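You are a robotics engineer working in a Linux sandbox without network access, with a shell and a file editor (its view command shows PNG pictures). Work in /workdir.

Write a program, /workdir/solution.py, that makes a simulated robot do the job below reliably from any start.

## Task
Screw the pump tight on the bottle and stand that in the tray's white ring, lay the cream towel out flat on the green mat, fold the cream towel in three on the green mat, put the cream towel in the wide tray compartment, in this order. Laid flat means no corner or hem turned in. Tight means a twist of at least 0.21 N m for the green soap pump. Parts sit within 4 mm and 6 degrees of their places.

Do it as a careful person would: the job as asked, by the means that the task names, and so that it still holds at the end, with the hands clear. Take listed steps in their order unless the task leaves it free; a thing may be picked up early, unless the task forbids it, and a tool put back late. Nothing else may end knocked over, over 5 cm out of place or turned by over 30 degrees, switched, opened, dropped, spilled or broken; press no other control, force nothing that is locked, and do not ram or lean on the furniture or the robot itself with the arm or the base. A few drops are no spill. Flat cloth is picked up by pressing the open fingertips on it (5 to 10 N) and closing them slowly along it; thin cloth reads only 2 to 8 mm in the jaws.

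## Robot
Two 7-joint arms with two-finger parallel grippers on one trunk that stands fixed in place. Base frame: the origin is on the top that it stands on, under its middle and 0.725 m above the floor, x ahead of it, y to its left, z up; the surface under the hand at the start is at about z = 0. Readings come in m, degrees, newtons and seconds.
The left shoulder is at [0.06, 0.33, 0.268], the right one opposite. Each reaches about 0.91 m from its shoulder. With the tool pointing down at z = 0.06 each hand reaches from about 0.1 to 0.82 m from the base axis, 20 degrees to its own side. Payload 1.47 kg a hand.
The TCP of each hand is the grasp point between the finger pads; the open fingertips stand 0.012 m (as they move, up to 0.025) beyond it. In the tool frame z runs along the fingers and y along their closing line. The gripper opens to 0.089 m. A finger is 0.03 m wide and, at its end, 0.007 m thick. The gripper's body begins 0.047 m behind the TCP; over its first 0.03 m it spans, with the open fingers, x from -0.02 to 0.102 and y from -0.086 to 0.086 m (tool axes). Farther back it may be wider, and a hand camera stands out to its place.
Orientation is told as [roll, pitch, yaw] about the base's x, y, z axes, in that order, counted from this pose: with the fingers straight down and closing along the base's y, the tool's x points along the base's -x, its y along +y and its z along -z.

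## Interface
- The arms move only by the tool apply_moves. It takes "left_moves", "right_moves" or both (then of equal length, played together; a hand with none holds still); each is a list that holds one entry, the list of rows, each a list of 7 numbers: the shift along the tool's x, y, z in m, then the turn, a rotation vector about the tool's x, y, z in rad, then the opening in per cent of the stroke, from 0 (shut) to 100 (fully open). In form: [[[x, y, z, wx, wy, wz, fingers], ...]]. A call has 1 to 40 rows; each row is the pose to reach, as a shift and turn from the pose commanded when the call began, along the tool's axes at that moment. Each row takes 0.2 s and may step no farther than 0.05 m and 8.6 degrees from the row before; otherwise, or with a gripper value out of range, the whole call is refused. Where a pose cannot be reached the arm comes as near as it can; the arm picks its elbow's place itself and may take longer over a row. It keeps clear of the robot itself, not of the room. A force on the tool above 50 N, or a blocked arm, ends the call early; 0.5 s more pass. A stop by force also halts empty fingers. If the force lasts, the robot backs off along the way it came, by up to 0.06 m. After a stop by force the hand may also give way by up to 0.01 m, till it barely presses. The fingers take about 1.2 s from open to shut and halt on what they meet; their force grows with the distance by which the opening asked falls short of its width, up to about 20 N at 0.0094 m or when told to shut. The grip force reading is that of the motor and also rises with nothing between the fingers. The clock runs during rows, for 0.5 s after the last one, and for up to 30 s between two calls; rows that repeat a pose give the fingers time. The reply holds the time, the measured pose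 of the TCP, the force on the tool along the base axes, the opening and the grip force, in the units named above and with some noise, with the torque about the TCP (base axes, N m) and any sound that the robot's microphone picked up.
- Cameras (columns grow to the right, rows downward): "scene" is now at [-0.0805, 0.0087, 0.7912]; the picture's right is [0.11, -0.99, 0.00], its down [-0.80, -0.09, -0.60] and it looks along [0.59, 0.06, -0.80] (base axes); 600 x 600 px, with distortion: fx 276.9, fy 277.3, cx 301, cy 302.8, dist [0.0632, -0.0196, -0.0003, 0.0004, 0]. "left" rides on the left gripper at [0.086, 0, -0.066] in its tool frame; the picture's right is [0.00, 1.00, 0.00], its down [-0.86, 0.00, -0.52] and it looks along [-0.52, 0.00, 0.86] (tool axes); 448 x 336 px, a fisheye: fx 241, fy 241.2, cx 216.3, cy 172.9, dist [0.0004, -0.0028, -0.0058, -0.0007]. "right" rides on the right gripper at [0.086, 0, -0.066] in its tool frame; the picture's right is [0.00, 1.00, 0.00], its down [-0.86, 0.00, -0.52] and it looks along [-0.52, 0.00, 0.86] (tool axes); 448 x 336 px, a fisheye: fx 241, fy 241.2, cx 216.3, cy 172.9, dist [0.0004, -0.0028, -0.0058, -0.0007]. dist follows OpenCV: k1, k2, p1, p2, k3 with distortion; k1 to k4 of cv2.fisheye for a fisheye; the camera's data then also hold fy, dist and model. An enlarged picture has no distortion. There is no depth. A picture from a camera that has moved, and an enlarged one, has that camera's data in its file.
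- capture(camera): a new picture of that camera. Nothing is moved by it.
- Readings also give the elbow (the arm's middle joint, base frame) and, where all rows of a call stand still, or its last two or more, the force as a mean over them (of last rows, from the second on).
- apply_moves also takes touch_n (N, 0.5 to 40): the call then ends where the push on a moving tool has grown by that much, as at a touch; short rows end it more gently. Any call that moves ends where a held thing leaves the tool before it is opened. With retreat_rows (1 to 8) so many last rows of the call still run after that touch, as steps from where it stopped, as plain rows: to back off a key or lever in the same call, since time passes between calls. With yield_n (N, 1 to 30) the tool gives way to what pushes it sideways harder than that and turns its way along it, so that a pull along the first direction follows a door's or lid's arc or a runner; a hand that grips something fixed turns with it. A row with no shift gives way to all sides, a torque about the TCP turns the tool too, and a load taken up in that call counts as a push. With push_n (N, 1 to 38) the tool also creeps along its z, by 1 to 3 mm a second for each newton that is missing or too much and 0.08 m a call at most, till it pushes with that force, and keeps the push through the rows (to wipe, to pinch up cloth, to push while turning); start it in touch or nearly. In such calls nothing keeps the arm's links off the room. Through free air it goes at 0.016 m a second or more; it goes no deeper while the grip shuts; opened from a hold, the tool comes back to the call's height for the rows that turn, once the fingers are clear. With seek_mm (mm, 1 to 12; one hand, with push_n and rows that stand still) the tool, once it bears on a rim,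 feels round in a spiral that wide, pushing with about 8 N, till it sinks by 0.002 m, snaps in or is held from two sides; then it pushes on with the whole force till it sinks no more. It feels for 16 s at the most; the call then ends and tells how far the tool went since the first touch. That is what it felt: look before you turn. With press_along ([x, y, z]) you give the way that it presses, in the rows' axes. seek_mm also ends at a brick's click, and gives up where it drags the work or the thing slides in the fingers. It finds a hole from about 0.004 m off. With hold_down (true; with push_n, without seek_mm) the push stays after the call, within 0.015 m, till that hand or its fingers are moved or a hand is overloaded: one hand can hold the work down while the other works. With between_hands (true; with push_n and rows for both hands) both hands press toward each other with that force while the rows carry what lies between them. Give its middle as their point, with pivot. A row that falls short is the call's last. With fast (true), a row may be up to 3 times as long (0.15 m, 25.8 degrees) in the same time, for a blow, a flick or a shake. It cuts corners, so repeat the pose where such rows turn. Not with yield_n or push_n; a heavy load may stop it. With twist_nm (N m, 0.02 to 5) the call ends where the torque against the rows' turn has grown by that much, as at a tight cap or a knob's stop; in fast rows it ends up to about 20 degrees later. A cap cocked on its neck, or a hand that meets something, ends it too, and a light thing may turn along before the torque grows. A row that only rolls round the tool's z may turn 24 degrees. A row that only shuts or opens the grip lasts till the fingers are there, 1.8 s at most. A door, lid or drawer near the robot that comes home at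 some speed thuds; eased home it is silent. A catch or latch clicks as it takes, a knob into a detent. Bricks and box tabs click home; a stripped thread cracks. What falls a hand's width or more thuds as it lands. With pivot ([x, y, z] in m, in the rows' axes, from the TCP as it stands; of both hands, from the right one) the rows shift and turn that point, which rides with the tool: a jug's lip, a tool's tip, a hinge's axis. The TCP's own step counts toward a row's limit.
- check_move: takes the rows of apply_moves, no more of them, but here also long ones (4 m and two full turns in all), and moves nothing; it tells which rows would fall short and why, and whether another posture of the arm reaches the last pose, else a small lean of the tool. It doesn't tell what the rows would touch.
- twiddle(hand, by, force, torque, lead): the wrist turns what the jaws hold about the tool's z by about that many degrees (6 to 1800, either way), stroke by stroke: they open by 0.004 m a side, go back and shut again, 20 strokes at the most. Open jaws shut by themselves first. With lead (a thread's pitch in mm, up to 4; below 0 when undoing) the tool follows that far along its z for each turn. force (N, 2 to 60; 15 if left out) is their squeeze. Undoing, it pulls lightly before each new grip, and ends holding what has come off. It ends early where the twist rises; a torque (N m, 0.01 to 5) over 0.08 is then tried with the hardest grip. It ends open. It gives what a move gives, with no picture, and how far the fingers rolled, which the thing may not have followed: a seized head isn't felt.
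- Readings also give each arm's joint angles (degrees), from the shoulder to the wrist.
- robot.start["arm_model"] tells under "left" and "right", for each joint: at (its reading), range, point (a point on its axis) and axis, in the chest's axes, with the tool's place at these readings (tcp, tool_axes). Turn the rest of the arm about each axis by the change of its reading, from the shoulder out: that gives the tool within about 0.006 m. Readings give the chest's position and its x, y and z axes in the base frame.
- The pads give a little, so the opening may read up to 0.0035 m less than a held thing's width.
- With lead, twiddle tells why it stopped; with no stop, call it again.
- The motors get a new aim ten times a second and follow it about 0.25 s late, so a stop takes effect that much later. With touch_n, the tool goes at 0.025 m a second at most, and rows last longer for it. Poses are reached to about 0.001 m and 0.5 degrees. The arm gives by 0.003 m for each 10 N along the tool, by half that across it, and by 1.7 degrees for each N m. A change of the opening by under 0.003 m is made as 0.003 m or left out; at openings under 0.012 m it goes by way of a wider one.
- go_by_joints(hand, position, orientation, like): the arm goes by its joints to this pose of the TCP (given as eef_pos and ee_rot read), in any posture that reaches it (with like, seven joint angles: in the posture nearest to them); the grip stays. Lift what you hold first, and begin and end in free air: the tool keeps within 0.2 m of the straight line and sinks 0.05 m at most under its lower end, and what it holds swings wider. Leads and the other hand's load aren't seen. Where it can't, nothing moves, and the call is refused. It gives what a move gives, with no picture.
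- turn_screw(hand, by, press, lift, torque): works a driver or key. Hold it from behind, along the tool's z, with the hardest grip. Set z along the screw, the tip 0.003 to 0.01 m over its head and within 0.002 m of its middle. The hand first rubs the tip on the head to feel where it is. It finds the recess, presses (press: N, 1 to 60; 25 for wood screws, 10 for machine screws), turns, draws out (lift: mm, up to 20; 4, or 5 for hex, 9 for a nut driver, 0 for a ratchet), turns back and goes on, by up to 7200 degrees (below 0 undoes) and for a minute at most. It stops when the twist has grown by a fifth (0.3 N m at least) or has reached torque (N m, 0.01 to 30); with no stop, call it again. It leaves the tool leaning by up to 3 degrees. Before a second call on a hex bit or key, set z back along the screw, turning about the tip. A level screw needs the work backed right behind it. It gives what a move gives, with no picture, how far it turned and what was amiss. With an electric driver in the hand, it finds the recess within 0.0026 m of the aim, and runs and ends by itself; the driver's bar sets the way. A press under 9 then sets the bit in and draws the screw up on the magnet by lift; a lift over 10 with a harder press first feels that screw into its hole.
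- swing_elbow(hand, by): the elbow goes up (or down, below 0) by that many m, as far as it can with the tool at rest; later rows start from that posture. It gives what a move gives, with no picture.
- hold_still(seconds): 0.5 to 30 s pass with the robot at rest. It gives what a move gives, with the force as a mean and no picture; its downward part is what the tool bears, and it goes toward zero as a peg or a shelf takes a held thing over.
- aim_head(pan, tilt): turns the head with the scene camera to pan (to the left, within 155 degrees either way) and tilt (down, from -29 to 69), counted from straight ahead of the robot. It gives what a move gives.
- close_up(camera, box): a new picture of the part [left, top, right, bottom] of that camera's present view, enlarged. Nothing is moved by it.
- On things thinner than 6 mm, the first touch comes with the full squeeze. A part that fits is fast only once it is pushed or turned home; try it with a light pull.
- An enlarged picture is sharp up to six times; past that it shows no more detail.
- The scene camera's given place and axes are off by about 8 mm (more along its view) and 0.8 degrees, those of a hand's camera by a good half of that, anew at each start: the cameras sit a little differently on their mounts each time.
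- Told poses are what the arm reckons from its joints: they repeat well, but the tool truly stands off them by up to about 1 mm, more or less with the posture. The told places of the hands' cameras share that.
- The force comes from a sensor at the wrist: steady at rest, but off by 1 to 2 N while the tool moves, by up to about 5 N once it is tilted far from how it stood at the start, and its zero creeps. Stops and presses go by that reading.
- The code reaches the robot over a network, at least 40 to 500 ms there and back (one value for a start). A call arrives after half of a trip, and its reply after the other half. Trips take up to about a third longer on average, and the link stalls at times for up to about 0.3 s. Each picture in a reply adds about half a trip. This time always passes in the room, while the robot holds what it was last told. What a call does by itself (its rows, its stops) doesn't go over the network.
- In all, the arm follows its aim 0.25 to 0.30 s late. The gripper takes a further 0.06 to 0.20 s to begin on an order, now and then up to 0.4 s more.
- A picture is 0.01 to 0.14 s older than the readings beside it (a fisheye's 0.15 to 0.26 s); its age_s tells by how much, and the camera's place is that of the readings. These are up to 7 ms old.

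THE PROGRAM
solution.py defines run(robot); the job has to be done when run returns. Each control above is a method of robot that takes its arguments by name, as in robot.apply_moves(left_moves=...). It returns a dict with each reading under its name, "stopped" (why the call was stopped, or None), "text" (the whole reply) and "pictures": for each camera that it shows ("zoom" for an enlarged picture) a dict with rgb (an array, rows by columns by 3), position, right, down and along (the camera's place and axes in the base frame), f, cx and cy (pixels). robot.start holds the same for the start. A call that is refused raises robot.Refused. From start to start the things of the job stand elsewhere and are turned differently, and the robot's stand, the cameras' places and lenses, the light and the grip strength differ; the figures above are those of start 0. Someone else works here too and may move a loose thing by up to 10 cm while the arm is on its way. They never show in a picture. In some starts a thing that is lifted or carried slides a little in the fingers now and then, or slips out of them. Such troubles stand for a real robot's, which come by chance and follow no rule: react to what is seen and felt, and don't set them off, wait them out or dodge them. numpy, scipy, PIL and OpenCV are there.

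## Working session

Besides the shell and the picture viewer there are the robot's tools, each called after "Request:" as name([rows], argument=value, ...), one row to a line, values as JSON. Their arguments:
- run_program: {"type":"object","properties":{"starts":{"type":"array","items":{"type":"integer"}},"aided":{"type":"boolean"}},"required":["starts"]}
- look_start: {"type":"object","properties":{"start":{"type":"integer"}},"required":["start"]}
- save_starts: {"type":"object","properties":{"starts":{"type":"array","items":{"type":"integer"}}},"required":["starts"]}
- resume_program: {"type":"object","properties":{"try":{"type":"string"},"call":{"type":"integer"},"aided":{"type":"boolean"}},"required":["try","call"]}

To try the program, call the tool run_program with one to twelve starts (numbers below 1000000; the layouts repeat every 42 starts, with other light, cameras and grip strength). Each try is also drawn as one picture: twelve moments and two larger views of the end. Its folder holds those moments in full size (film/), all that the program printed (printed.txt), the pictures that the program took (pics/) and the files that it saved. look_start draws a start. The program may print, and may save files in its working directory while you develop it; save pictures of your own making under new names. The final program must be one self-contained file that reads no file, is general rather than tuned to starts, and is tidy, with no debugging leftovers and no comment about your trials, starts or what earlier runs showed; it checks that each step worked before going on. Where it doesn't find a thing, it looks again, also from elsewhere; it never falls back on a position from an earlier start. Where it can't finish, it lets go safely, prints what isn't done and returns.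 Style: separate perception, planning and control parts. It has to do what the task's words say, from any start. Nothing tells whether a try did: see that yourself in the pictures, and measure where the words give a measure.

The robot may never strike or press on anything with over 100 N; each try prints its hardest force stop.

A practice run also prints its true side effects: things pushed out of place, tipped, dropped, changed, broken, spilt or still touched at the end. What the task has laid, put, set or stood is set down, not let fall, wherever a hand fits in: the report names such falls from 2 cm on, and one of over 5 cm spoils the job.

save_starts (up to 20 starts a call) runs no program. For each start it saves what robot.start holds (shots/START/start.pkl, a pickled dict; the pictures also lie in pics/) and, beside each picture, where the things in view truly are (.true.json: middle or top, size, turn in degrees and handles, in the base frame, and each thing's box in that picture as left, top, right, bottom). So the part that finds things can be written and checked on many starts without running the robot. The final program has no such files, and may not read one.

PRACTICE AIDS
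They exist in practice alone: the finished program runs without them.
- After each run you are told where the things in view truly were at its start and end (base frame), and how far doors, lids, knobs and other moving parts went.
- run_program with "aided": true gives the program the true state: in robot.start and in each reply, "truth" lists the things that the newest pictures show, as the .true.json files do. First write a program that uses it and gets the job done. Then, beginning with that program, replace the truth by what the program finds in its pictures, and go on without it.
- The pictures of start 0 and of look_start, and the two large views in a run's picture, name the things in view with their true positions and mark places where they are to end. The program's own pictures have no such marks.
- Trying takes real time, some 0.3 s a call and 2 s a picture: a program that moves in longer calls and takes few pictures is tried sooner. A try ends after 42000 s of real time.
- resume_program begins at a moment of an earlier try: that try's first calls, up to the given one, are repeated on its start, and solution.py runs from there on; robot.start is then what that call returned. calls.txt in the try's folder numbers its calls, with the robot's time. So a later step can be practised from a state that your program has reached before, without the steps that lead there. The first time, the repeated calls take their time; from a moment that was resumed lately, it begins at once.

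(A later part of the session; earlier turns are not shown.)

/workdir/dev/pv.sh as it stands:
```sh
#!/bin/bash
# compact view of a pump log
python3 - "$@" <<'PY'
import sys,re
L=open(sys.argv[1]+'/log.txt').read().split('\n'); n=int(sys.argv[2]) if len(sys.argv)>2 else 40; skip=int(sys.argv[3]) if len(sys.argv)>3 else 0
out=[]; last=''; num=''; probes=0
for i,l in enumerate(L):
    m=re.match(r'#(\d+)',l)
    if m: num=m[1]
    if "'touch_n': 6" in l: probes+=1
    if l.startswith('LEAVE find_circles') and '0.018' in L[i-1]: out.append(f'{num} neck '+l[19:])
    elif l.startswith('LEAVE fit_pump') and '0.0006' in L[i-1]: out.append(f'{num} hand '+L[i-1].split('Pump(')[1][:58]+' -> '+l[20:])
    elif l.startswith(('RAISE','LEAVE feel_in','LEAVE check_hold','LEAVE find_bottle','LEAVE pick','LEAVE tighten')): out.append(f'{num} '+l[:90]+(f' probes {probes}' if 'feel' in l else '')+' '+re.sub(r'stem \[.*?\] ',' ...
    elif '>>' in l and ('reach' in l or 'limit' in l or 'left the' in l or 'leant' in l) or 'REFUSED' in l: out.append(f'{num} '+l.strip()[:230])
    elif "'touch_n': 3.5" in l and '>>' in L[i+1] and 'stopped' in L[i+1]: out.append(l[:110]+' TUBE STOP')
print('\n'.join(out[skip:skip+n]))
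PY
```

```bash
cd /workdir; cat src/30_arm.py src/35_plan.py
```

```text
# ---------------------------------------------------------------- planning: the arms

# Balls that cover the right arm: (link, x, y, z, radius), from the shoulder with all joints at zero.
ARM_BALLS = np.array([
    (0, 0, 0, -0.235, 0.060), (0, 0, 0, -0.160, 0.052), (1, 0, 0, -0.080, 0.052), (1, 0, 0, 0.000, 0.058),
    (2, 0, 0.085, 0.000, 0.055), (2, 0, 0.080, 0.105, 0.052), (2, 0, 0, 0.130, 0.055), (2, 0, 0, 0.210, 0.050),
    (3, 0.045, 0, 0.285, 0.062), (4, 0.050, -0.085, 0.293, 0.052), (4, -0.010, -0.075, 0.385, 0.050),
    (4, -0.025, 0, 0.420, 0.050), (4, -0.025, 0, 0.490, 0.046), (5, -0.025, -0.050, 0.555, 0.042),
    (5, -0.025, -0.055, 0.635, 0.044), (6, -0.025, 0.010, 0.635, 0.048), (6, -0.101, 0, 0.635, 0.048),
    (6, -0.101, 0, 0.705, 0.044)])
# Balls that cover a gripper and its camera: (x, y, z, radius) in the tool frame.
HAND_BALLS = np.array([
    (0, 0, -0.125, 0.040), (0, 0, -0.075, 0.030), (0.048, 0, -0.095, 0.022), (0.084, 0, -0.073, 0.024),
    (0, 0.050, -0.062, 0.022), (0, -0.050, -0.062, 0.022), (0, 0.025, -0.020, 0.017), (0, -0.025, -0.020, 0.017)])
BALL_RADII = np.r_[ARM_BALLS[:, 4], HAND_BALLS[:, 3]]
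FIRST_HAND_BALL = len(ARM_BALLS)
FIRST_WRIST_BALL = FIRST_HAND_BALL - 4
FIRST_ELBOW_BALL = 8
# The head's pole with its bracket: (x, y, z, radius).
POLE_BALLS = np.array([(0, 0, 0.03, 0.045), (0, 0, 0.09, 0.04), (0.04, 0, 0.125, 0.026)]
                      + [(-0.01 - 0.17 * z, 0, z, 0.028) for z in np.arange(0.18, 0.7, 0.05)]
                      + [(-0.13, 0, 0.78, 0.09)])
READY_POSTURE = np.radians([0, -32, 0, 118, 0, 94, 0])
REST_POSTURE = np.radians([0, -32, 0, 100, 0, 40, 0])


def ball_gaps(a, radii_a, b, radii_b):
    """Smallest gap between two sets of balls; the leading axes are batches."""
    distance = np.linalg.norm(a[..., :, None, :] - b[..., None, :, :], axis=-1)
    return (distance - radii_a[:, None] - radii_b[None, :]).min(axis=(-1, -2))


class Arm:
    """Kinematics of one arm. Every method works on a batch of joint vectors."""

    def __init__(self, start, hand):
        model = start["arm_model"][hand]
        chest, origin = np.array(start["chest axes"]).T, np.array(start["chest position"])
        self.hand = hand
        self.limits = np.radians(model["range"])
        self.balls_at_zero = np.zeros((len(ARM_BALLS), 3))
        self._describe(np.array(model["point"]) @ chest.T + origin, np.array(model["axis"]) @ chest.T,
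                       chest @ model["tcp"] + origin, chest @ np.array(model["tool_axes"]).T)
        tcp, axes, points, directions, _ = self.forward(-np.radians([model["at"]]))
        self._describe(points[0], directions[0], tcp[0], axes[0])
        self.shoulder = self.points[0]
        self.balls_at_zero = self.shoulder + ARM_BALLS[:, 1:4] * [1, -SIDE[hand], 1]

    def _describe(self, points, directions, tcp, axes):
        self.points, self.directions, self.tcp = points, unit(directions), tcp
        self.axes = Rotation.from_matrix(axes).as_matrix()
        self.cross = np.array([np.cross(np.eye(3), d) for d in self.directions])

    def forward(self, q):
        """TCP, tool axes, joint points, joint axes and the frames of the links."""
        rotation, shift = np.tile(np.eye(3), (len(q), 1, 1)), np.zeros((len(q), 3))
        points, directions, frames = [], [], []
        for i, k in enumerate(self.cross):
            frames.append((rotation, shift))
            points.append(rotation @ self.points[i] + shift)
            directions.append(rotation @ self.directions[i])
            angle = q[:, i, None, None]
            rotation = rotation @ (np.eye(3) + np.sin(angle) * k + (1 - np.cos(angle)) * (k @ k))
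            shift = points[-1] - rotation @ self.points[i]
        return rotation @ self.tcp + shift, rotation @ self.axes, np.stack(points, 1), np.stack(directions, 1), frames

    def balls(self, q):
        tcp, axes, _, _, frames = self.forward(q)
        arm = [frames[int(link)][0] @ centre + frames[int(link)][1]
               for link, centre in zip(ARM_BALLS[:, 0], self.balls_at_zero)]
        hand = tcp[:, None] + HAND_BALLS[:, :3] @ axes.transpose(0, 2, 1)
        return np.concatenate([np.stack(arm, 1), hand], 1)

    def solve(self, q, position, axes, rounds):
        """Least joint motion from q towards a pose; gives the joints and the miss that is left."""
        for _ in range(rounds):
            tcp, now, points, directions, _ = self.forward(q)
            spin = Rotation.from_matrix(axes @ now.transpose(0, 2, 1)).as_rotvec()
            error = np.concatenate([position - tcp, 0.25 * spin], 1)
            jacobian = np.concatenate([np.cross(directions, tcp[:, None] - points), 0.25 * directions], 2)
            gram = jacobian.transpose(0, 2, 1) @ jacobian + 2e-4 * np.eye(6)
            change = (jacobian @ np.linalg.solve(gram, error[..., None]))[..., 0]
            q = q + change / np.maximum(1.0, np.abs(change).max(1, keepdims=True) / 0.5)
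        return q, np.linalg.norm(error, axis=1)

    def postures(self, positions, axes):
        """Postures with the elbow swung variously for each pose, and the pose that each belongs to."""
        swings = np.radians([-100, -70, -40, -15, 15, 40, 70, 100])
        owner = np.repeat(np.arange(len(positions)), len(swings))
        swing = np.tile(swings, len(positions))
        positions, axes = positions[owner], axes[owner]
        wrist = positions - 0.2 * axes[:, :, 2] - self.shoulder
        sense = self.directions[0, 2]
        azimuth = np.arctan2(wrist[:, 1], wrist[:, 0])
        roll = np.arctan2(axes[:, 1, 0], axes[:, 0, 0]) - azimuth
        far = np.clip((np.linalg.norm(wrist[:, :2], axis=1) - 0.3) / 0.35, 0, 1)
        q = np.stack([sense * (azimuth + swing * (1 - 0.7 * far)), -0.6 + 1.2 * far, -sense * swing * 0.8,
                      2.3 - 1.5 * far, 0 * far, 1.3 + 0 * far, -sense * wrap(roll, 2 * np.pi)], 1)
        q, miss = self.solve(q, positions, axes, 24)
        q = wrap(q, 2 * np.pi)
        good = (miss < 1e-3) & (self.room_in_joints(q) > 0.03) & (np.abs(q[:, 4]) < 2.6)
        return q[good], owner[good]

    def room_in_joints(self, q):
        room = np.minimum(q - self.limits[:, 0], self.limits[:, 1] - q)
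        return np.minimum(room.min(1), q[:, 3] - 0.12)

    def clearance(self, balls):
        """Smallest gap of the arm to itself, the pole and the table."""
        radii, elbow, wrist, hand = BALL_RADII, FIRST_ELBOW_BALL, FIRST_WRIST_BALL, FIRST_HAND_BALL
        gaps = [ball_gaps(balls[:, wrist:], radii[wrist:], balls[:, :elbow], radii[:elbow]),
                ball_gaps(balls[:, hand:], radii[hand:], balls[:, elbow:wrist + 2], radii[elbow:wrist + 2]) + 0.01,
                ball_gaps(balls[:, 4:], radii[4:], POLE_BALLS[:, :3], POLE_BALLS[:, 3]),
                (balls[:, 4:hand, 2] - radii[4:hand]).min(1) - 0.01,
                (balls[:, hand:-2, 2] - radii[hand:-2]).min(1) + 0.005]
        return np.min(gaps, axis=0)


# ---------------------------------------------------------------- planning: motions

class Room:
    """Where the arms may go: low over the known work area only, and clear of the things in it."""

    SAFE_HEIGHT = 0.36
    LOW_HEIGHT = 0.05

    def __init__(self):
        self.mat = self.tray = None
        self.things = {}

    def floor(self, point):
        """The point on the tray's floor or on the table that lies under a point."""
        return at_height(point, TRAY_FLOOR if self.tray.distance(point) < 0 else 0.0)

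    def gap(self, balls, ignore=()):
        centres, radii = balls[:, 4:], BALL_RADII[4:]
        x, y, z = centres[..., 0], centres[..., 1], centres[..., 2] - radii
        within = np.minimum(0.62 - np.abs(y) - radii, 0.95 - x - radii)
        low = np.minimum(np.minimum(0.43 - x - radii, x - radii + 0.17), z - self.LOW_HEIGHT)
        if self.mat is not None:
            off = self.mat.distance(centres)
            low = np.maximum(low, np.maximum(0.06 - off, np.minimum(0.11 - off - radii, z - self.LOW_HEIGHT)))
        if self.tray is not None:
            near = 0.33 - self.tray.distance(centres) - radii
            low = np.maximum(low, near)
            if abs(self.tray.centre[1]) > 0.25:
                within = np.where(y * self.tray.centre[1] > 0, np.maximum(within, near), within)
        gaps = [within.min(1), np.maximum(low, z - self.SAFE_HEIGHT).min(1)]
        if self.tray is not None:
            gaps.append(np.maximum(self.tray.distance(centres) - radii, z - 0.015)[:, :-2].min(1))
        for name, thing in self.things.items():
            if name not in ignore:
                gaps.append(ball_gaps(centres, radii, thing[:, :3], thing[:, 3]))
        return np.min(gaps, axis=0)


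class Plan:
    """One chosen way through a script: its number, its poses and the joints along them; `stops` ties these together."""

    def __init__(self, index, poses, joints, merit, counts):
        self.index, self.poses, self.joints, self.merit = index, poses, joints, merit
        self.stops = np.cumsum([0] + counts)


class Planner:
    """Chooses among scripts (lists of tool poses) by rehearsing them on the model of the arms."""

    def __init__(self, start, room):
        self.arms = {hand: Arm(start, hand) for hand in HANDS}
        self.room = room

    @staticmethod
    def _counts(*script_sets):
        return [max(steps_between(s[i], s[i + 1], 0.07, 16.0) for scripts in script_sets for s in scripts)
                for i in range(len(script_sets[0][0]) - 1)]

    def _rehearse(self, hand, scripts, counts, now, from_here, costs, ignore, other):
        """Feasible runs of the scripts, best first: script numbers, joints, balls and merits."""
        arm = self.arms[hand]
        paths = [s[:1] + [pose for a, b, n in zip(s, s[1:], counts) for pose in interpolate(a, b, n)] for s in scripts]
        positions = np.array([[pose[0] for pose in path] for path in paths])
        axes = np.array([[pose[1] for pose in path] for path in paths])
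        if from_here:
            q, owner = np.tile(now, (len(scripts), 1)), np.arange(len(scripts))
        else:
            q, owner = arm.postures(positions[:, 0], axes[:, 0])
        other_balls = None if other is None else self.arms[OTHER[hand]].balls(other[None])[0]
        joints, balls = np.zeros((len(q), 0, 7)), np.zeros((len(q), 0, len(BALL_RADII), 3))
        ease = np.tile([1.0, 1.0], (len(q), 1))
        for k in range(positions.shape[1]):
            if not len(q):
                break
            q, miss = arm.solve(q, positions[owner, k], axes[owner, k], 4 if k else 8)
            b = arm.balls(q)
            gap = np.minimum(arm.clearance(b), self.room.gap(b, ignore))
            if other_balls is not None:
                gap = np.minimum(gap, ball_gaps(b, BALL_RADII, other_balls, BALL_RADII))
            if k or not from_here:
                ease = np.minimum(ease, np.stack([gap, arm.room_in_joints(q)], 1))
            keep = (miss < 0.004) & (ease[:, 0] > 0) & (ease[:, 1] > 0.01)
            joints, balls = np.concatenate([joints, q[:, None]], 1)[keep], np.concatenate([balls, b[:, None]], 1)[keep]
            q, owner, ease = q[keep], owner[keep], ease[keep]
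        if not len(q):
            return owner, joints, balls, np.zeros(0)
        merit = (40 * np.minimum(ease[:, 0], 0.035) + 3 * np.minimum(ease[:, 1], 0.35)
                 + 4 * np.minimum(balls[:, :, FIRST_ELBOW_BALL, 2].min(1), 0.52)
                 - 0.12 * np.linalg.norm(joints[:, 0] - now, axis=1) - np.asarray(costs)[owner])
        order = np.argsort(-merit)
        return owner[order], joints[order], balls[order], merit[order]

    def one(self, hand, scripts, now, costs=None, from_here=False, ignore=()):
        """Plans for one hand, best first, while the other arm stays where it is."""
        costs = np.zeros(len(scripts)) if costs is None else costs
        counts = self._counts(scripts)
        owner, joints, _, merit = self._rehearse(hand, scripts, counts, now[hand], from_here, costs, ignore, now[OTHER[hand]])
        return [Plan(int(i), scripts[i], q, m, counts) for i, q, m in zip(owner, joints, merit)]

    def both(self, scripts, now, costs=None, from_here=(), ignore=()):
        """The best pair of plans for both hands moving together, or None."""
        counts = self._counts(*scripts.values())
        runs = {}
        for hand in HANDS:
            cost = np.zeros(len(scripts[hand])) if costs is None else costs[hand]
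            run = self._rehearse(hand, scripts[hand], counts, now[hand], hand in from_here, cost, ignore, None)
            if not len(run[0]):
                return None
            spread = np.argsort([np.sum(run[0][:i] == script) for i, script in enumerate(run[0])], kind="stable")
            runs[hand] = [part[spread[:36]] for part in run]
        left, right = runs["left"], runs["right"]
        first = FIRST_ELBOW_BALL
        outer = slice(first, None)
        gaps = np.array([ball_gaps(b[None, :, outer], BALL_RADII[outer], right[2][:, :, outer], BALL_RADII[outer]).min(1)
                         for b in left[2]])
        for hand, shape in (("left", (-1, 1)), ("right", (1, -1))):
            base = runs[OTHER[hand]][2][0, 0, :first]
            gaps = np.minimum(gaps, ball_gaps(runs[hand][2], BALL_RADII, base, BALL_RADII[:first]).min(1).reshape(shape))
        merit = np.where(gaps > 0, left[3][:, None] + right[3][None, :] + 60 * np.minimum(gaps, 0.04), -np.inf)
        best = np.unravel_index(np.argmax(merit), merit.shape)
        if not np.isfinite(merit[best]):
            return None
        return {hand: Plan(int(runs[hand][0][i]), scripts[hand][runs[hand][0][i]], runs[hand][1][i], merit[best], counts)
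                for hand, i in zip(HANDS, best)}

    def swing_gap(self, hand, start, goal, other, ignore=()):
        """Smallest gap on the way when all joints go evenly from one posture to another."""
        arm = self.arms[hand]
        balls = arm.balls(np.linspace(start, goal, 24)[1:-1])
        other_balls = self.arms[OTHER[hand]].balls(other[None])[0]
        return min(arm.clearance(balls).min(), self.room.gap(balls, ignore).min(),
                   ball_gaps(balls, BALL_RADII, other_balls, BALL_RADII).min())

    def route(self, hand, goal, now, ignore=()):
        """Postures that lead to the goal posture: straight if that is clear, else by a higher way, else none."""
        arm, start, other = self.arms[hand], now[hand], now[OTHER[hand]]
        if self.swing_gap(hand, start, goal, other, ignore) > 0.012:
            return [goal]
        ends = np.array([start, goal])
        tcp, axes = arm.forward(ends)[:2]
        raised, _ = arm.solve(ends, np.column_stack([tcp[:, :2], np.maximum(tcp[:, 2] + 0.05, 0.36)]), axes, 12)
        raised = np.where(arm.room_in_joints(raised)[:, None] > 0, raised, ends)
        rests = [np.r_[READY_POSTURE[:6], roll] for roll in (0.0, np.clip(start[6], -2, 2), np.clip(goal[6], -2, 2))]
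        routes = [[], [raised[0]], [raised[1]], [raised[0], raised[1]]] + [[rest] for rest in rests]
        routes += [[raised[0], rest, raised[1]] for rest in rests]

        gaps = np.array([min(self.swing_gap(hand, a, b, other, ignore) for a, b in zip([start] + stops, stops + [goal]))
                         for stops in routes])
        best = np.argmax(np.minimum(gaps, 0.015) - 0.001 * np.array([len(stops) for stops in routes]))
        return routes[best] + [goal] if gaps[best] > min(0.0, self.swing_gap(hand, start, start, other, ignore)) - 0.003 else []

    def reachable(self, hand, plans, now):
        """The best of the plans to whose beginning there is a route, or None."""
        return next((plan for plan in plans[:1] + plans[1:24:4] if self.route(hand, plan.joints[0], now)), None)
```

```bash
cd /workdir; for s in 11 12; do echo "== $s"; dev/pv.sh runs/018_start$s 14; done; cat dev/hooks.py dev/wrap.py dev/e10.py
```

```text
== 11
42 neck ([ 0.1914 -0.0645  0.005 ],0.4815)
45 neck ([ 0.1933 -0.0626  0.005 ],0.3662)
45 LEAVE find_bottle None TRUE collar [0.18   0.0642 0.02  ] tilt 90 yaw 88.0 | bottle [0.191, -0.063, 0.051] 0 171.0
55 hand c=[0.1823 0.0648 0.0198],stem=[-0.9991  0.0424  0.0081],no -> c=[0.1782 0.0657 0.0224],stem=[-0.9986  0.0449  0.0283],noz=88,m=0.91)
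56 LEAVE pick right TRUE collar [0.179  0.0642 0.186 ] tilt 90 yaw 88.0 | bottle [0.191, -0.063, 0.051] 0 171.0
59 hand c=[ 0.1979 -0.062   0.2083],stem=[0.0195 0.0007 0.9998],no -> c=[ 0.1976 -0.062   0.2077],stem=[-0.0017  0.0038  1.    ],noz=106,m=0.91)
59 LEAVE check_hold None TRUE collar [ 0.196 -0.063  0.207] tilt 1 yaw 109.0 | bottle [0.191, -0.063, 0.051] 0 171.0
60 neck ([ 0.1946 -0.0625  0.005 ],0.2139)
67 neck ([ 0.1932 -0.0632  0.005 ],0.3848)
70 neck ([ 0.1906 -0.0642  0.005 ],0.4246)
70 LEAVE find_bottle None TRUE collar [ 0.1523 -0.0305  0.194 ] tilt 54 yaw -108.0 | bottle [0.191, -0.063, 0.051] 0 171.0
71 #71 go_by_joints REFUSED it found no way there; nothing moved
72 #72 go_by_joints REFUSED it found no way there; nothing moved
73 #73 go_by_joints REFUSED it found no way there; nothing moved
== 12
40 neck ([ 0.2834 -0.4136  0.005 ],0.4525)
43 neck ([ 0.2837 -0.4154  0.005 ],0.5181)
43 LEAVE find_bottle None TRUE collar [ 0.2285 -0.2989  0.02  ] tilt 90 yaw 107.0 | bottle [0.283, -0.415, 0.051] 0 -169.0
49 >> ['left hand out of reach, approached as far as the arm can: row 1 (row 1: the arm would meet the other arm; short by 0.006 m and 0.0 degrees)']
49 RAISE pick Mishap('a pose was out of reach') 
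51 >> ['left hand out of reach, approached as far as the arm can: row 2 (row 2: the arm would meet the other arm; short by 0.016 m and 0.0 degrees)']
66 neck ([ 0.2842 -0.4134  0.005 ],0.4266)
69 neck ([ 0.283  -0.4158  0.005 ],0.6691)
69 LEAVE find_bottle None TRUE collar [ 0.2285 -0.2989  0.02  ] tilt 90 yaw 107.0 | bottle [0.283, -0.415, 0.051] 0 -169.0
75 >> ['left hand out of reach, approached as far as the arm can: row 1 (row 1: the arm would meet the other arm; short by 0.006 m and 0.0 degrees)']
75 RAISE pick Mishap('a pose was out of reach') 
77 >> ['left hand out of reach, approached as far as the arm can: row 2 (row 2: the arm would meet the other arm; short by 0.019 m and 0.0 degrees)']
92 neck ([ 0.2843 -0.4136  0.005 ],0.4387)
95 neck ([ 0.2826 -0.4161  0.005 ],0.6492)
import pickle as _pk, time as _tm, traceback as _tb
np.set_printoptions(precision=4,suppress=True,linewidth=200)
_LOG=open('log.txt','w')
def log(*a): print(*a,file=_LOG,flush=True)
class Spy:
    def __init__(s,r):
        s._r=r; s.start=r.start; s.Refused=r.Refused; s.n=0; s.t0=_tm.time(); s.truth={}; s.last=r.start; s.keep=[]; s._note(r.start)
    def _note(s,r):
        for t in r.get('truth',[]): s.truth[t['name']]=t
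    def __getattr__(s,name):
        f=getattr(s._r,name)
        def call(**k):
            s.n+=1
            try: r=f(**k)
            except s.Refused as e:
                log(f'#{s.n} {name} REFUSED {str(e)[:250]}'); raise
            s._note(r)
            if name in('capture','close_up'):
                pic=r['pictures'][k['camera'] if name=='capture' else 'zoom']
                cv2.imwrite(f'p{s.n:03d}.png',pic['rgb'][:,:,::-1])
                _pk.dump(dict(pic=pic,camera=k['camera'],truth=dict(s.truth),reply={a:b for a,b in s.last.items() if a not in('pictures','text')}),open(f'p{s.n:03d}.pkl','wb'))
                log(f'#{s.n} {name} {k}')
            elif 'clock' in r:
                s.last=r
                hs=[h for h in HANDS if h+'_moves' in k or k.get('hand')==h] or HANDS
                o={a:b for a,b in k.items() if not a.endswith('_moves') and a not in('position','orientation','like','hand')}
                ex=[x[:170] for x in r['text'].split('\n') if not x.startswith(('left_','right_','clock','chest','head')) and 'joints allow' not in x]
                for h in hs:
                    log(f"#{s.n} {name[:5]} {o or ''} t={r['clock']}/{_tm.time()-s.t0:.0f} {h[0]} p={r[h+'_eef_pos']} r={r[h+'_ee_rot']} F={r[h+'_force']} T={r[h+'_wrist_torque']} g={r[h+'_finger_gap']}/{r[h+'_grasp_force']}".replace(', ',','))
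                if ex: log('      >>',ex)
            else: log(f'#{s.n} {name}',r['text'][:250])
            return r
        return call
def tw(spy):
    t=spy.truth.get('cream towel')
    if t: log('   towel',t['own_corners'],t['lies_open'],t['top_z'])
    return t
def tp(spy):
    for n in('green soap pump','ribbed bottle'):
        t=spy.truth.get(n)
        if t: log('   ',n,t['centre'],'yaw',t['yaw'],'tilt',t['tilt'],{k:v for k,v in t.items() if k not in('name','centre','yaw','tilt','size','foot_top_z','box')})
def true_room(spy):
    room=Room(); T=spy.truth
    room.mat=Box(T['green mat']['top'],T['green mat']['yaw'],T['green mat']['size'])
    t=T['washstand tray']; room.tray=Box(t['centre'],t['yaw'],t['size'][:2])
    if 'ribbed bottle' in T:
        c=T['ribbed bottle']['centre']; room.things['bottle']=np.array([[c[0],c[1],z,r] for z,r in((0.025,0.028),(0.055,0.028),(0.085,0.018))])
    return room
import warnings; warnings.filterwarnings('ignore',message='Gimbal')
def instrument(spy,rig,eyes):
    real=eyes.picture
    def picture(*a,**k):
        p=real(*a,**k); _pk.dump(dict(pic=p.data,cast=p.cast,camera=a[0],truth=dict(spy.truth),pose={h:rig.pose(h) for h in HANDS},joints=rig.joints()),open(f'c{spy.n:03d}.pkl','wb')); return p
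    eyes.picture=picture
def show(v):
    if isinstance(v,Pump): return f'Pump(c={v.collar},stem={v.stem},noz={bearing(v.nozzle):.0f},m={v.match:.2f})'
    if isinstance(v,Box): return f'Box({v.centre[:2]},{v.yaw:.1f},{v.size})'
    if isinstance(v,Corner): return f'Corner({v.point[:2]},in={v.inward:.0f},ang={v.angle:.0f},f={v.fault:.1f})'
    if isinstance(v,Outline): return f'Outline(area={v.area/TOWEL_SIZE.prod():.2f},{[show(c) for c in v.corners]})'
    if isinstance(v,(tuple,list)): return '('+','.join(show(x) for x in v[:6])+')'
    if isinstance(v,dict): return '{'+','.join(f'{k}:{show(x)}' for k,x in v.items())+'}'
    if isinstance(v,np.ndarray): return str(v) if v.size<5 else '[..]'
    if isinstance(v,float): return f'{v:.4g}'
    return str(v)[:60] if isinstance(v,(int,str,bool,type(None))) else '.'
def trace(obj,names,after=None):
    for name in names.split():
        def wrap_(f,name=name):
            def g(*a,**k):
                log('ENTER',name,show(a))
                try: r=f(*a,**k)
                except Failure as e: log('RAISE',name,repr(e)); raise
                log('LEAVE',name,show(r))
                if after: after()
                return r
            return g
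        if isinstance(obj,dict): obj[name]=wrap_(obj[name])
        else: setattr(obj,name,wrap_(getattr(obj,name)))
def true_pump(spy):
    T=spy.truth; P=T.get('green soap pump'); H=T.get('green soap pump head')
    if not P: return
    c=np.array(P['centre'])
    if P['tilt']<30: a=UP
    else:
        a=heading(P['yaw']+90); a=a*np.sign(a@((np.array(H['centre'])-c) if H else heading(T['washstand tray']['yaw'])))
    B=T.get('ribbed bottle',{})
    log('    TRUE collar',c+0.034*a,'stem',a,'tilt',P['tilt'],'yaw',P['yaw'],'| bottle',B.get('centre'),B.get('tilt'),B.get('yaw'))
def surveyed(spy,eyes):
    if 'green mat' not in spy.truth or 'washstand tray' not in spy.truth: return
    tr=true_room(spy); room=eyes.room
    d=lambda x,y:f'{1000*(x.centre-y.centre)[0]:5.1f} {1000*(x.centre-y.centre)[1]:5.1f} {wrap(x.yaw-y.yaw,180):5.1f}'
    log('SURVEY mat',d(room.mat,tr.mat),'tray',d(room.tray,tr.tray),'true ring',tr.tray.world(*RING_IN_TRAY))
def dump_state(eyes):
    room=eyes.room; b=lambda x:(x.centre.tolist(),x.yaw,x.size.tolist())
    log('STATE',repr(dict(errors={k:v.tolist() for k,v in eyes.errors.items()},casts={k:np.asarray(v).tolist() for k,v in eyes.casts.items()},mat=b(room.mat),tray=b(room.tray),things={k:v.tolist() for k,v in room.things.items()})))
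def run(robot):
    spy=Spy(robot); pl=Planner(robot.start,Room()); rig=Rig(spy,pl); eyes=Eyes(rig)
    try:
        eyes.survey(); surveyed(spy,eyes); dump_state(eyes); instrument(spy,rig,eyes)
        D=Dispenser(rig,eyes)
        trace(D,'put_back find_ring find_bottle pick check_hold feel_in insert hand_over take_from_above twist tighten stand_in_ring leave_in_ring',lambda:true_pump(spy))
        trace(globals(),'fit_pump find_circles')
        D.run(); surveyed(spy,eyes); print('pump done',rig.reply['clock'])
    except Exception as e: log(_tb.format_exc()); print('EXC',repr(e))
```

```bash
cd /workdir; for s in 29 52 63 80; do echo "== $s"; dev/pv.sh runs/018_start$s 32 | cut -c1-215; done
```

```text
== 29
40 neck ([ 0.3523 -0.57    0.005 ],0.5687)
43 neck ([ 0.3514 -0.5676  0.005 ],0.4712)
43 LEAVE find_bottle None TRUE collar [ 0.3271 -0.4444  0.02  ] tilt 90 yaw 94.0 | bottle [0.354, -0.57, 0.051] 0 178.0
53 hand c=[ 0.3284 -0.4428  0.0194],stem=[-0.9968 -0.0783  0.0172] -> c=[ 0.3229 -0.4419  0.0223],stem=[-0.9968 -0.0799  0.0002],noz=95,m=0.94)
54 LEAVE pick right TRUE collar [ 0.3241 -0.4414  0.187 ] tilt 93 yaw 94.0 | bottle [0.354, -0.57, 0.051] 0 178.0
57 hand c=[ 0.3512 -0.5628  0.2103],stem=[-0.0009 -0.0176  0.9998] -> c=[ 0.3509 -0.5626  0.2059],stem=[-0.0142 -0.0647  0.9978],noz=174,m=0.90)
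57 LEAVE check_hold None TRUE collar [ 0.352 -0.562  0.206] tilt 3 yaw 179.0 | bottle [0.354, -0.57, 0.051] 0 178.0
58 neck ([ 0.3529 -0.5666  0.005 ],0.3948)
61 LEAVE feel_in True probes 1 TRUE collar [ 0.353 -0.568  0.106] tilt 0 yaw 179.0 | bottle [0.354, -0.57, 0.051] 0 178.0
67 hand c=[ 0.3773 -0.3675  0.2449],stem=[-0.0121 -0.0199  0.9997] -> c=[ 0.3773 -0.3673  0.2461],stem=[0.0125 0.0035 0.9999],noz=145,m=0.90)
67 LEAVE check_hold None TRUE collar [ 0.378 -0.369  0.245] tilt 1 yaw 150.0 | bottle [0.353, -0.57, 0.051] 0 176.0
71 RAISE hand_over Mishap('the bottle did not come along') 
76 >> ['stops so far: 1, the hardest at 68 N', 'stopped in row 4 (right hand): the force on the tool passed its limit at 68 N (the readings are from after the stop); the commanded pose is now the measured one']
95 neck ([ 0.3512 -0.5676  0.005 ],0.4624)
98 neck ([ 0.3523 -0.5711  0.005 ],0.539)
98 LEAVE find_bottle None TRUE collar [ 0.3252 -0.4406  0.02  ] tilt 89 yaw 96.0 | bottle [0.353, -0.57, 0.051] 0 176.0
109 hand c=[ 0.3263 -0.4389  0.0194],stem=[-0.9937 -0.1091  0.0269] -> c=[ 0.3233 -0.4379  0.0221],stem=[-0.9929 -0.1088  0.0475],noz=97,m=0.92)
110 LEAVE pick right TRUE collar [ 0.3253 -0.4381  0.186 ] tilt 89 yaw 97.0 | bottle [0.353, -0.57, 0.051] 0 176.0
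113 hand c=[ 0.3633 -0.5455  0.2084],stem=[0.009  0.0215 0.9997],no -> c=[ 0.363  -0.5458  0.2059],stem=[0.0018 0.0071 1.    ],noz=164,m=0.91)
113 LEAVE check_hold None TRUE collar [ 0.364 -0.547  0.206] tilt 1 yaw 171.0 | bottle [0.353, -0.57, 0.051] 0 176.0
114 neck ([ 0.356  -0.5634  0.005 ],0.2582)
122 neck ([ 0.3517 -0.5675  0.005 ],0.4327)
125 neck ([ 0.3509 -0.5703  0.005 ],0.5264)
125 LEAVE find_bottle None TRUE collar [ 0.2945 -0.5621  0.199 ] tilt 64 yaw -80.0 | bottle [0.353, -0.57, 0.051] 0 176.0
128 hand c=[ 0.3529 -0.5952  0.2079],stem=[-0.0003 -0.0213  0.9998] -> c=[ 0.3517 -0.5944  0.2055],stem=[-0.0034 -0.0019  1.    ],noz=14,m=0.86)
128 LEAVE check_hold None TRUE collar [ 0.352 -0.594  0.206] tilt 1 yaw 21.0 | bottle [0.353, -0.57, 0.051] 0 176.0
129 neck ([ 0.353  -0.5761  0.005 ],0.2292)
137 neck ([ 0.3536 -0.5702  0.005 ],0.4634)
140 neck ([ 0.3502 -0.569   0.005 ],0.5102)
140 LEAVE find_bottle None TRUE collar [ 0.3589 -0.5135  0.199 ] tilt 64 yaw -170.0 | bottle [0.353, -0.57, 0.051] 0 176.0
143 hand c=[ 0.3506 -0.5425  0.2075],stem=[-0.0042  0.0214  0.9998] -> c=[ 0.3505 -0.5426  0.2048],stem=[-0.004   0.0021  1.    ],noz=-166,m=0.91)
143 LEAVE check_hold None TRUE collar [ 0.352 -0.544  0.205] tilt 1 yaw -159.0 | bottle [0.353, -0.57, 0.051] 0 176.0
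== 52
55 neck ([0.5827 0.0233 0.005 ],0.4248)
58 neck ([0.5819 0.0271 0.005 ],0.3917)
58 LEAVE find_bottle None TRUE collar [0.4546 0.0171 0.02  ] tilt 90 yaw 176.0 | bottle [0.583, 0.026, 0.051] 0 -100.0
69 hand c=[0.4543 0.0196 0.0209],stem=[-0.0624 -0.998   0.009 ],no -> c=[0.453  0.0165 0.0237],stem=[-0.0652 -0.9977  0.017 ],noz=177,m=0.95)
70 LEAVE pick left TRUE collar [0.4536 0.0171 0.186 ] tilt 90 yaw 176.0 | bottle [0.583, 0.026, 0.051] 0 -100.0
73 hand c=[0.5771 0.0308 0.2079],stem=[-0.0063  0.0039  1.    ],no -> c=[0.5776 0.0297 0.2066],stem=[ 0.0035 -0.0108  0.9999],noz=-136,m=0.74)
73 LEAVE check_hold None TRUE collar [0.579 0.029 0.206] tilt 0 yaw -130.0 | bottle [0.583, 0.026, 0.051] 0 -100.0
74 neck ([0.5936 0.0361 0.005 ],0.02978)
81 neck ([ 0.3686 -0.067   0.    ],0.009899)
88 neck ([0.5822 0.0251 0.005 ],0.4213)
91 neck ([0.5818 0.0274 0.005 ],0.4077)
91 LEAVE find_bottle None TRUE collar [0.511 0.33  0.736] tilt 2 yaw -70.0 | bottle [0.583, 0.026, 0.051] 0 -100.0
91 RAISE insert Mishap('the left arm finds no way') 
94 >> ['left hand out of reach, approached as far as the arm can: row 4 (row 4: joint 2, 6 at its end (1 is at the shoulder); short by 0.03 m and 1.0 degrees)']
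128 neck ([0.6795 0.2105 0.    ],0.3388)
131 neck ([0.67   0.1902 0.    ],0.01591)
138 neck ([0.5826 0.0249 0.005 ],0.4218)
141 neck ([0.5823 0.0267 0.005 ],0.3771)
141 LEAVE find_bottle None TRUE collar [0.3567 0.3764 0.021 ] tilt 100 yaw -9.0 | bottle [0.583, 0.026, 0.051] 0 -100.0
152 hand c=[0.3558 0.3799 0.0154],stem=[-0.2125 -0.9668 -0.1419],no -> c=[0.3549 0.3771 0.0163],stem=[-0.2173 -0.9698 -0.111 ],noz=-12,m=0.92)
153 LEAVE pick left TRUE collar [0.3557 0.3764 0.19  ] tilt 100 yaw -9.0 | bottle [0.583, 0.026, 0.051] 0 -100.0
156 hand c=[0.5802 0.0296 0.2074],stem=[-0.0247  0.0246  0.9994],no -> c=[0.5797 0.0302 0.2071],stem=[ 0.0094 -0.0293  0.9995],noz=23,m=0.86)
156 LEAVE check_hold None TRUE collar [0.58  0.03  0.207] tilt 2 yaw 14.0 | bottle [0.583, 0.026, 0.051] 0 -100.0
157 neck ([0.5706 0.0209 0.005 ],0.03008)
164 neck ([ 0.3679 -0.0673  0.    ],0.005139)
171 neck ([0.5821 0.0248 0.005 ],0.4151)
174 neck ([0.582  0.0269 0.005 ],0.3778)
174 LEAVE find_bottle None TRUE collar [0.511 0.33  0.737] tilt 0 yaw 75.0 | bottle [0.583, 0.026, 0.051] 0 -100.0
176 #176 go_by_joints REFUSED it found no way there; nothing moved
179 hand c=[0.5758 0.0373 0.208 ],stem=[-0.0234  0.0243  0.9994],no -> c=[0.576  0.0386 0.2138],stem=[-0.0252  0.0289  0.9993],noz=20,m=0.17)
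179 RAISE check_hold Mishap('the pump has slipped') 
179 RAISE insert Mishap('the pump has slipped') 
== 63
39 neck ([ 0.4023 -0.3857  0.005 ],0.3701)
42 neck ([ 0.4    -0.3842  0.005 ],0.4164)
42 LEAVE find_bottle None TRUE collar [ 0.2752 -0.3678  0.02  ] tilt 90 yaw 165.0 | bottle [0.402, -0.385, 0.051] 0 -112.0
52 hand c=[ 0.275  -0.3648  0.0197],stem=[-0.2652 -0.9641  0.0096] -> c=[ 0.2725 -0.3679  0.0222],stem=[-0.2709 -0.9621  0.0322],noz=165,m=0.92)
53 LEAVE pick right TRUE collar [ 0.2742 -0.3658  0.184 ] tilt 90 yaw 165.0 | bottle [0.402, -0.385, 0.051] 0 -112.0
56 hand c=[ 0.3989 -0.3807  0.2078],stem=[-0.0124  0.0236  0.9996] -> c=[ 0.3986 -0.3806  0.2061],stem=[-0.0131 -0.0014  0.9999],noz=-166,m=0.90)
56 LEAVE check_hold None TRUE collar [ 0.4   -0.382  0.206] tilt 0 yaw -162.0 | bottle [0.402, -0.385, 0.051] 0 -112.0
57 neck ([ 0.401  -0.3809  0.005 ],0.2442)
64 neck ([ 0.4008 -0.3838  0.005 ],0.343)
67 neck ([ 0.4024 -0.3854  0.005 ],0.4234)
67 LEAVE find_bottle None TRUE collar [ 0.3703 -0.4277  0.196 ] tilt 55 yaw -23.0 | bottle [0.402, -0.385, 0.051] 0 -112.0
70 hand c=[ 0.4028 -0.3901  0.2085],stem=[-0.0062 -0.0245  0.9997] -> c=[ 0.4009 -0.393   0.2079],stem=[0.0137 0.0537 0.9985],noz=-7,m=0.87)
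70 LEAVE check_hold None TRUE collar [ 0.4   -0.394  0.207] tilt 5 yaw -3.0 | bottle [0.402, -0.385, 0.051] 0 -112.0
71 neck ([ 0.4024 -0.3897  0.005 ],0.2267)
78 neck ([ 0.2013 -0.2123  0.    ],0.05013)
85 neck ([ 0.4012 -0.3844  0.005 ],0.4792)
88 neck ([ 0.403  -0.3736  0.005 ],0.3434)
88 LEAVE find_bottle None TRUE collar [ 0.499 -0.33   0.735] tilt 12 yaw -78.0 | bottle [0.402, -0.385, 0.051] 0 -112.0
91 hand c=[ 0.4074 -0.3966  0.2089],stem=[ 0.0123 -0.0171  0.9998] -> c=[ 0.4077 -0.397   0.2046],stem=[-0.0476  0.2202  0.9743],noz=20,m=0.88)
91 LEAVE check_hold None TRUE collar [ 0.409 -0.404  0.207] tilt 13 yaw 26.0 | bottle [0.402, -0.385, 0.051] 0 -112.0
92 neck ([ 0.4047 -0.3892  0.005 ],0.1588)
100 neck ([ 0.2014 -0.2126  0.    ],0.04447)
107 neck ([ 0.4014 -0.3847  0.005 ],0.4682)
110 neck ([ 0.4038 -0.3731  0.005 ],0.3427)
110 LEAVE find_bottle None TRUE collar [ 0.5185 -0.3241  0.7   ] tilt 31 yaw -80.0 | bottle [0.402, -0.385, 0.051] 0 -112.0
113 hand c=[ 0.4156 -0.4284  0.2077],stem=[ 0.0062 -0.02    0.9998] -> c=[ 0.4159 -0.4305  0.2021],stem=[-0.0554  0.2137  0.9753],noz=15,m=0.93)
113 LEAVE check_hold None TRUE collar [ 0.418 -0.438  0.206] tilt 14 yaw 26.0 | bottle [0.402, -0.385, 0.051] 0 -112.0
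114 neck ([ 0.4042 -0.3939  0.005 ],0.1595)
122 neck ([ 0.2017 -0.2129  0.    ],0.02366)
129 neck ([ 0.4014 -0.3847  0.005 ],0.4691)
132 neck ([ 0.4036 -0.3731  0.005 ],0.3434)
132 LEAVE find_bottle None TRUE collar [ 0.5185 -0.3231  0.7   ] tilt 31 yaw -80.0 | bottle [0.402, -0.385, 0.051] 0 -112.0
== 80
40 neck ([0.1972 0.1404 0.005 ],0.4693)
43 neck ([0.197 0.138 0.005],0.4529)
43 LEAVE find_bottle None TRUE collar [0.3247 0.1377 0.02  ] tilt 90 yaw -8.0 | bottle [0.197, 0.139, 0.051] 0 75.0
53 hand c=[0.3247 0.1349 0.0203],stem=[0.1371 0.9904 0.0176],noz=- -> c=[0.3258 0.14   0.023 ],stem=[ 0.1355  0.9897 -0.0453],noz=-8,m=0.95)
54 LEAVE pick left TRUE collar [0.3273 0.1406 0.19  ] tilt 95 yaw -9.0 | bottle [0.197, 0.139, 0.051] 0 75.0
57 hand c=[0.2001 0.1318 0.2103],stem=[-0.0163  0.0624  0.9979],no -> c=[0.1997 0.1327 0.2102],stem=[-0.0212  0.0755  0.9969],noz=26,m=0.92)
57 LEAVE check_hold None TRUE collar [0.2   0.131 0.21 ] tilt 5 yaw 31.0 | bottle [0.197, 0.139, 0.051] 0 75.0
58 neck ([0.1974 0.1352 0.005 ],0.2213)
65 neck ([0.197  0.1385 0.005 ],0.5088)
66 #66 go_by_joints REFUSED it found no way there; nothing moved
67 #67 go_by_joints REFUSED it found no way there; nothing moved
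68 #68 go_by_joints REFUSED it found no way there; nothing moved
69 #69 go_by_joints REFUSED it found no way there; nothing moved
70 #70 go_by_joints REFUSED it found no way there; nothing moved
71 #71 go_by_joints REFUSED it found no way there; nothing moved
72 #72 go_by_joints REFUSED it found no way there; nothing moved
72 LEAVE find_bottle None TRUE collar [0.1667 0.0955 0.197 ] tilt 55 yaw -22.0 | bottle [0.197, 0.139, 0.051] 0 75.0
75 hand c=[0.2002 0.1308 0.2096],stem=[-0.0178  0.062   0.9979],no -> c=[0.1994 0.1332 0.2093],stem=[ 0.0126 -0.0531  0.9985],noz=24,m=0.92)
75 LEAVE check_hold None TRUE collar [0.2   0.13  0.209] tilt 2 yaw 29.0 | bottle [0.197, 0.139, 0.051] 0 75.0
76 neck ([0.1978 0.1355 0.005 ],0.2226)
83 neck ([0.1961 0.1385 0.005 ],0.5005)
84 #84 go_by_joints REFUSED it found no way there; nothing moved
85 #85 go_by_joints REFUSED it found no way there; nothing moved
86 #86 go_by_joints REFUSED it found no way there; nothing moved
87 #87 go_by_joints REFUSED it found no way there; nothing moved
88 #88 go_by_joints REFUSED it found no way there; nothing moved
89 #89 go_by_joints REFUSED it found no way there; nothing moved
90 #90 go_by_joints REFUSED it found no way there; nothing moved
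90 LEAVE find_bottle None TRUE collar [0.1677 0.0955 0.197 ] tilt 55 yaw -22.0 | bottle [0.197, 0.139, 0.051] 0 75.0
93 hand c=[0.1945 0.1464 0.2102],stem=[-0.0144  0.0625  0.9979],no -> c=[0.1946 0.1463 0.2108],stem=[-0.0049  0.0453  0.999 ],noz=25,m=0.92)
93 LEAVE check_hold None TRUE collar [0.196 0.14  0.21 ] tilt 9 yaw 29.0 | bottle [0.197, 0.139, 0.051] 0 75.0
94 neck ([0.1969 0.1359 0.005 ],0.3973)
```

```bash
cd /workdir; grep -n "^#6[6-9] \|^#7[0-2] " runs/018_start11/log.txt | cut -c1-220; grep -n "force\b.*N\|stopped" runs/018_start29/log.txt | grep -v touch | cut -c1-250 | head
```

```text
110:#66 apply  t=97.8/413 r p=[0.255,-0.062,0.2275] r=[-0.2,16.8,0.1] F=[-0.4,0.0,0.6] T=[0.01,-0.09,0.01] g=0.0288/28.1
111:#67 close_up {'camera': 'right', 'box': [178, 76, 254, 152]}
114:#68 go_by  t=103.9/443 r p=[0.1388,-0.0315,0.2281] r=[-0.1,17.0,150.3] F=[0.0,0.5,-0.7] T=[-0.08,-0.01,-0.02] g=0.0288/27.6
115:#69 apply  t=104.7/449 r p=[0.139,-0.0316,0.2279] r=[-0.1,17.0,150.3] F=[-0.1,0.5,-0.8] T=[-0.09,-0.04,-0.01] g=0.0288/27.5
116:#70 close_up {'camera': 'right', 'box': [178, 76, 254, 152]}
121:#71 go_by_joints REFUSED it found no way there; nothing moved
122:#72 go_by_joints REFUSED it found no way there; nothing moved
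104:      >> ["stopped in row 7 (right hand): the force on the tool changed by as much as was asked; the commanded pose now lies on the row's line, as far along as the tool got"]
132:      >> ['stops so far: 1, the hardest at 68 N', 'stopped in row 4 (right hand): the force on the tool passed its limit at 68 N (the readings are from after the stop); the commanded pose is now the measured one']
399:      >> ['stops so far: 1, the hardest at 68 N', "stopped in row 4 (right hand): the force on the tool changed by as much as was asked; the commanded pose now lies on the row's line, as far along as the tool got"]
664:      >> ['stops so far: 1, the hardest at 68 N', "stopped in row 4 (right hand): the force on the tool changed by as much as was asked; the commanded pose now lies on the row's line, as far along as the tool got"]
929:      >> ['stops so far: 1, the hardest at 68 N', "stopped in row 4 (right hand): the force on the tool changed by as much as was asked; the commanded pose now lies on the row's line, as far along as the tool got"]
1163:      >> ['stops so far: 1, the hardest at 68 N', "stopped in row 7 (right hand): the force on the tool changed by as much as was asked; the commanded pose now lies on the row's line, as far along as the tool got"]
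1241:      >> ['stops so far: 1, the hardest at 68 N', 'stopped in row 20 (right hand): the torque grew by the amount asked; the commanded pose is now the measured one']
1291:      >> ['stops so far: 1, the hardest at 68 N', "stopped in row 11 (right hand): the force on the tool changed by as much as was asked; the commanded pose now lies on the row's line, as far along as the tool got"]
1294:      >> ['stops so far: 1, the hardest at 68 N', "stopped in row 10 (right hand): the force on the tool changed by as much as was asked; the commanded pose now lies on the row's line, as far along as the tool got"]
```

```bash
cd /workdir; grep -n "close_up\|capture" runs/018_start80/log.txt | sed -n 18,34p | cut -c1-120; cat tile.py; cat dev/off.py; python3 tile.py v/a.png 3 420 runs/018_start80/p053.png runs/018_start80/p057.png runs/018_start80/p058.png runs/018_start80/p093.png runs/018_start63/p091.png runs/018_start63/p092.png
```

```text
82:#53 close_up {'camera': 'left', 'box': [125, 136, 306, 317]}
92:#57 close_up {'camera': 'left', 'box': [121, 129, 311, 320]}
97:#58 close_up {'camera': 'left', 'box': [179, 244, 253, 318]}
104:#62 close_up {'camera': 'left', 'box': [98, 0, 334, 236]}
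109:#65 close_up {'camera': 'left', 'box': [178, 77, 253, 152]}
124:#75 close_up {'camera': 'left', 'box': [121, 129, 311, 320]}
129:#76 close_up {'camera': 'left', 'box': [178, 244, 252, 318]}
136:#80 close_up {'camera': 'left', 'box': [98, 0, 335, 236]}
141:#83 close_up {'camera': 'left', 'box': [178, 77, 254, 153]}
156:#93 close_up {'camera': 'left', 'box': [121, 129, 310, 318]}
161:#94 close_up {'camera': 'left', 'box': [179, 244, 253, 318]}
171:#100 close_up {'camera': 'left', 'box': [98, 0, 334, 236]}
176:#103 close_up {'camera': 'left', 'box': [178, 75, 254, 151]}
191:#113 close_up {'camera': 'left', 'box': [121, 129, 310, 318]}
196:#114 close_up {'camera': 'left', 'box': [178, 245, 252, 319]}
203:#118 close_up {'camera': 'left', 'box': [99, 0, 335, 236]}
208:#121 close_up {'camera': 'left', 'box': [178, 77, 254, 152]}
import sys,cv2,numpy as np
# tile.py out cols height files...
out,cols,H=sys.argv[1],int(sys.argv[2]),int(sys.argv[3])
ims=[]
for f in sys.argv[4:]:
    im=cv2.imread(f)
    if im is None: continue
    im=cv2.resize(im,(round(im.shape[1]*H/im.shape[0]),H),interpolation=cv2.INTER_AREA if H<im.shape[0] else cv2.INTER_CUBIC)
    cv2.putText(im,f.split('/')[-1][:-4],(4,14),0,0.5,(0,255,255),1)
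    ims.append(im)
rows=[np.hstack(ims[i:i+cols]) for i in range(0,len(ims),cols)]
W=max(r.shape[1] for r in rows)
cv2.imwrite(out,np.vstack([np.pad(r,((0,0),(0,W-r.shape[1]),(0,0))) for r in rows]))
# offline helper: loads the library
import glob,pickle,json,sys
src=''.join(open(f).read() for f in sorted(glob.glob('/workdir/src/[0-8]*.py')))
exec(compile(src,'lib','exec'),globals())
np.set_printoptions(precision=4,suppress=True,linewidth=200)
def load(s):
    st=pickle.load(open(f'/workdir/shots/{s}/start.pkl','rb')); T={}
    for f in sorted(glob.glob(f'/workdir/shots/{s}/pics/*.true.json')):
        d=json.load(open(f))
        for t in (d if isinstance(d,list) else d.get('things',d.get('truth',[]))): T[t['name']]=t
    return st,T
def true_room(T):
    room=Room()
    room.mat=Box(T['green mat']['top'],T['green mat']['yaw'],T['green mat']['size'])
    t=T['washstand tray']; room.tray=Box(t['centre'],t['yaw'],t['size'][:2])
    if 'ribbed bottle' in T:
        c=T['ribbed bottle']['centre']; room.things['bottle']=np.array([[c[0],c[1],z,r] for z,r in((0.025,0.028),(0.055,0.028),(0.085,0.018))])
    return room
def why(arm,room,q):
    b=arm.balls(q); radii, elbow, wrist, hand = BALL_RADII, FIRST_ELBOW_BALL, FIRST_WRIST_BALL, FIRST_HAND_BALL
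    return dict(wrist_base=ball_gaps(b[:, wrist:], radii[wrist:], b[:, :elbow], radii[:elbow]),
      hand_fore=ball_gaps(b[:, hand:], radii[hand:], b[:, elbow:wrist + 2], radii[elbow:wrist + 2]) + 0.01,
      pole=ball_gaps(b[:, 4:], radii[4:], POLE_BALLS[:, :3], POLE_BALLS[:, 3]),room=room.gap(b),joints=arm.room_in_joints(q))
def loadpic(f,fix=True):
    d=pickle.load(open(f,'rb')); p=Picture(d['pic']); p=Picture(d['pic'],colour_cast([p])); T=d['truth']
    if fix:
        room=true_room(T); mat,err=calibrate([(d['camera'],p.axes,p)],room.mat); p=corrected(p,p.axes,err[d['camera']])
        ch=turn(UP,room.mat.yaw-mat.yaw); p=p.carried(ch,room.mat.centre-ch@mat.centre)
    return p,T
def draw_outline(o,scale=0.6):
    im=np.clip(o.view.colours*1.4,0,255).astype(np.uint8)[:,:,::-1].copy()
    f=lambda P:tuple(int(round(v)) for v in((np.asarray(P)[:2]-o.view.origin[:2])/o.view.cell)[::-1])
    im[o.unseen]=im[o.unseen]//2+np.array([100,0,0],np.uint8)
    for q in o.points[::2]: cv2.circle(im,f(q),0,(0,255,255),-1)
    for c in o.corners: cv2.line(im,f(c.point),f(c.point+heading(c.inward)*0.025),(0,0,255),2)
    for _,a,b in o.long_sides()[:1]: cv2.line(im,f(a.point),f(b.point),(0,255,0),1)
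    im=im[::-1,::-1].copy(); n=len(im)
    for c in o.corners:
        x,y=f(c.point); cv2.putText(im,f'{c.fault:.1f}',(n-x,n-y),0,0.6,(255,255,255),2)
    return im
def loadc(f):
    d=pickle.load(open(f,'rb')); return Picture(d['pic'],d['cast']),d
```

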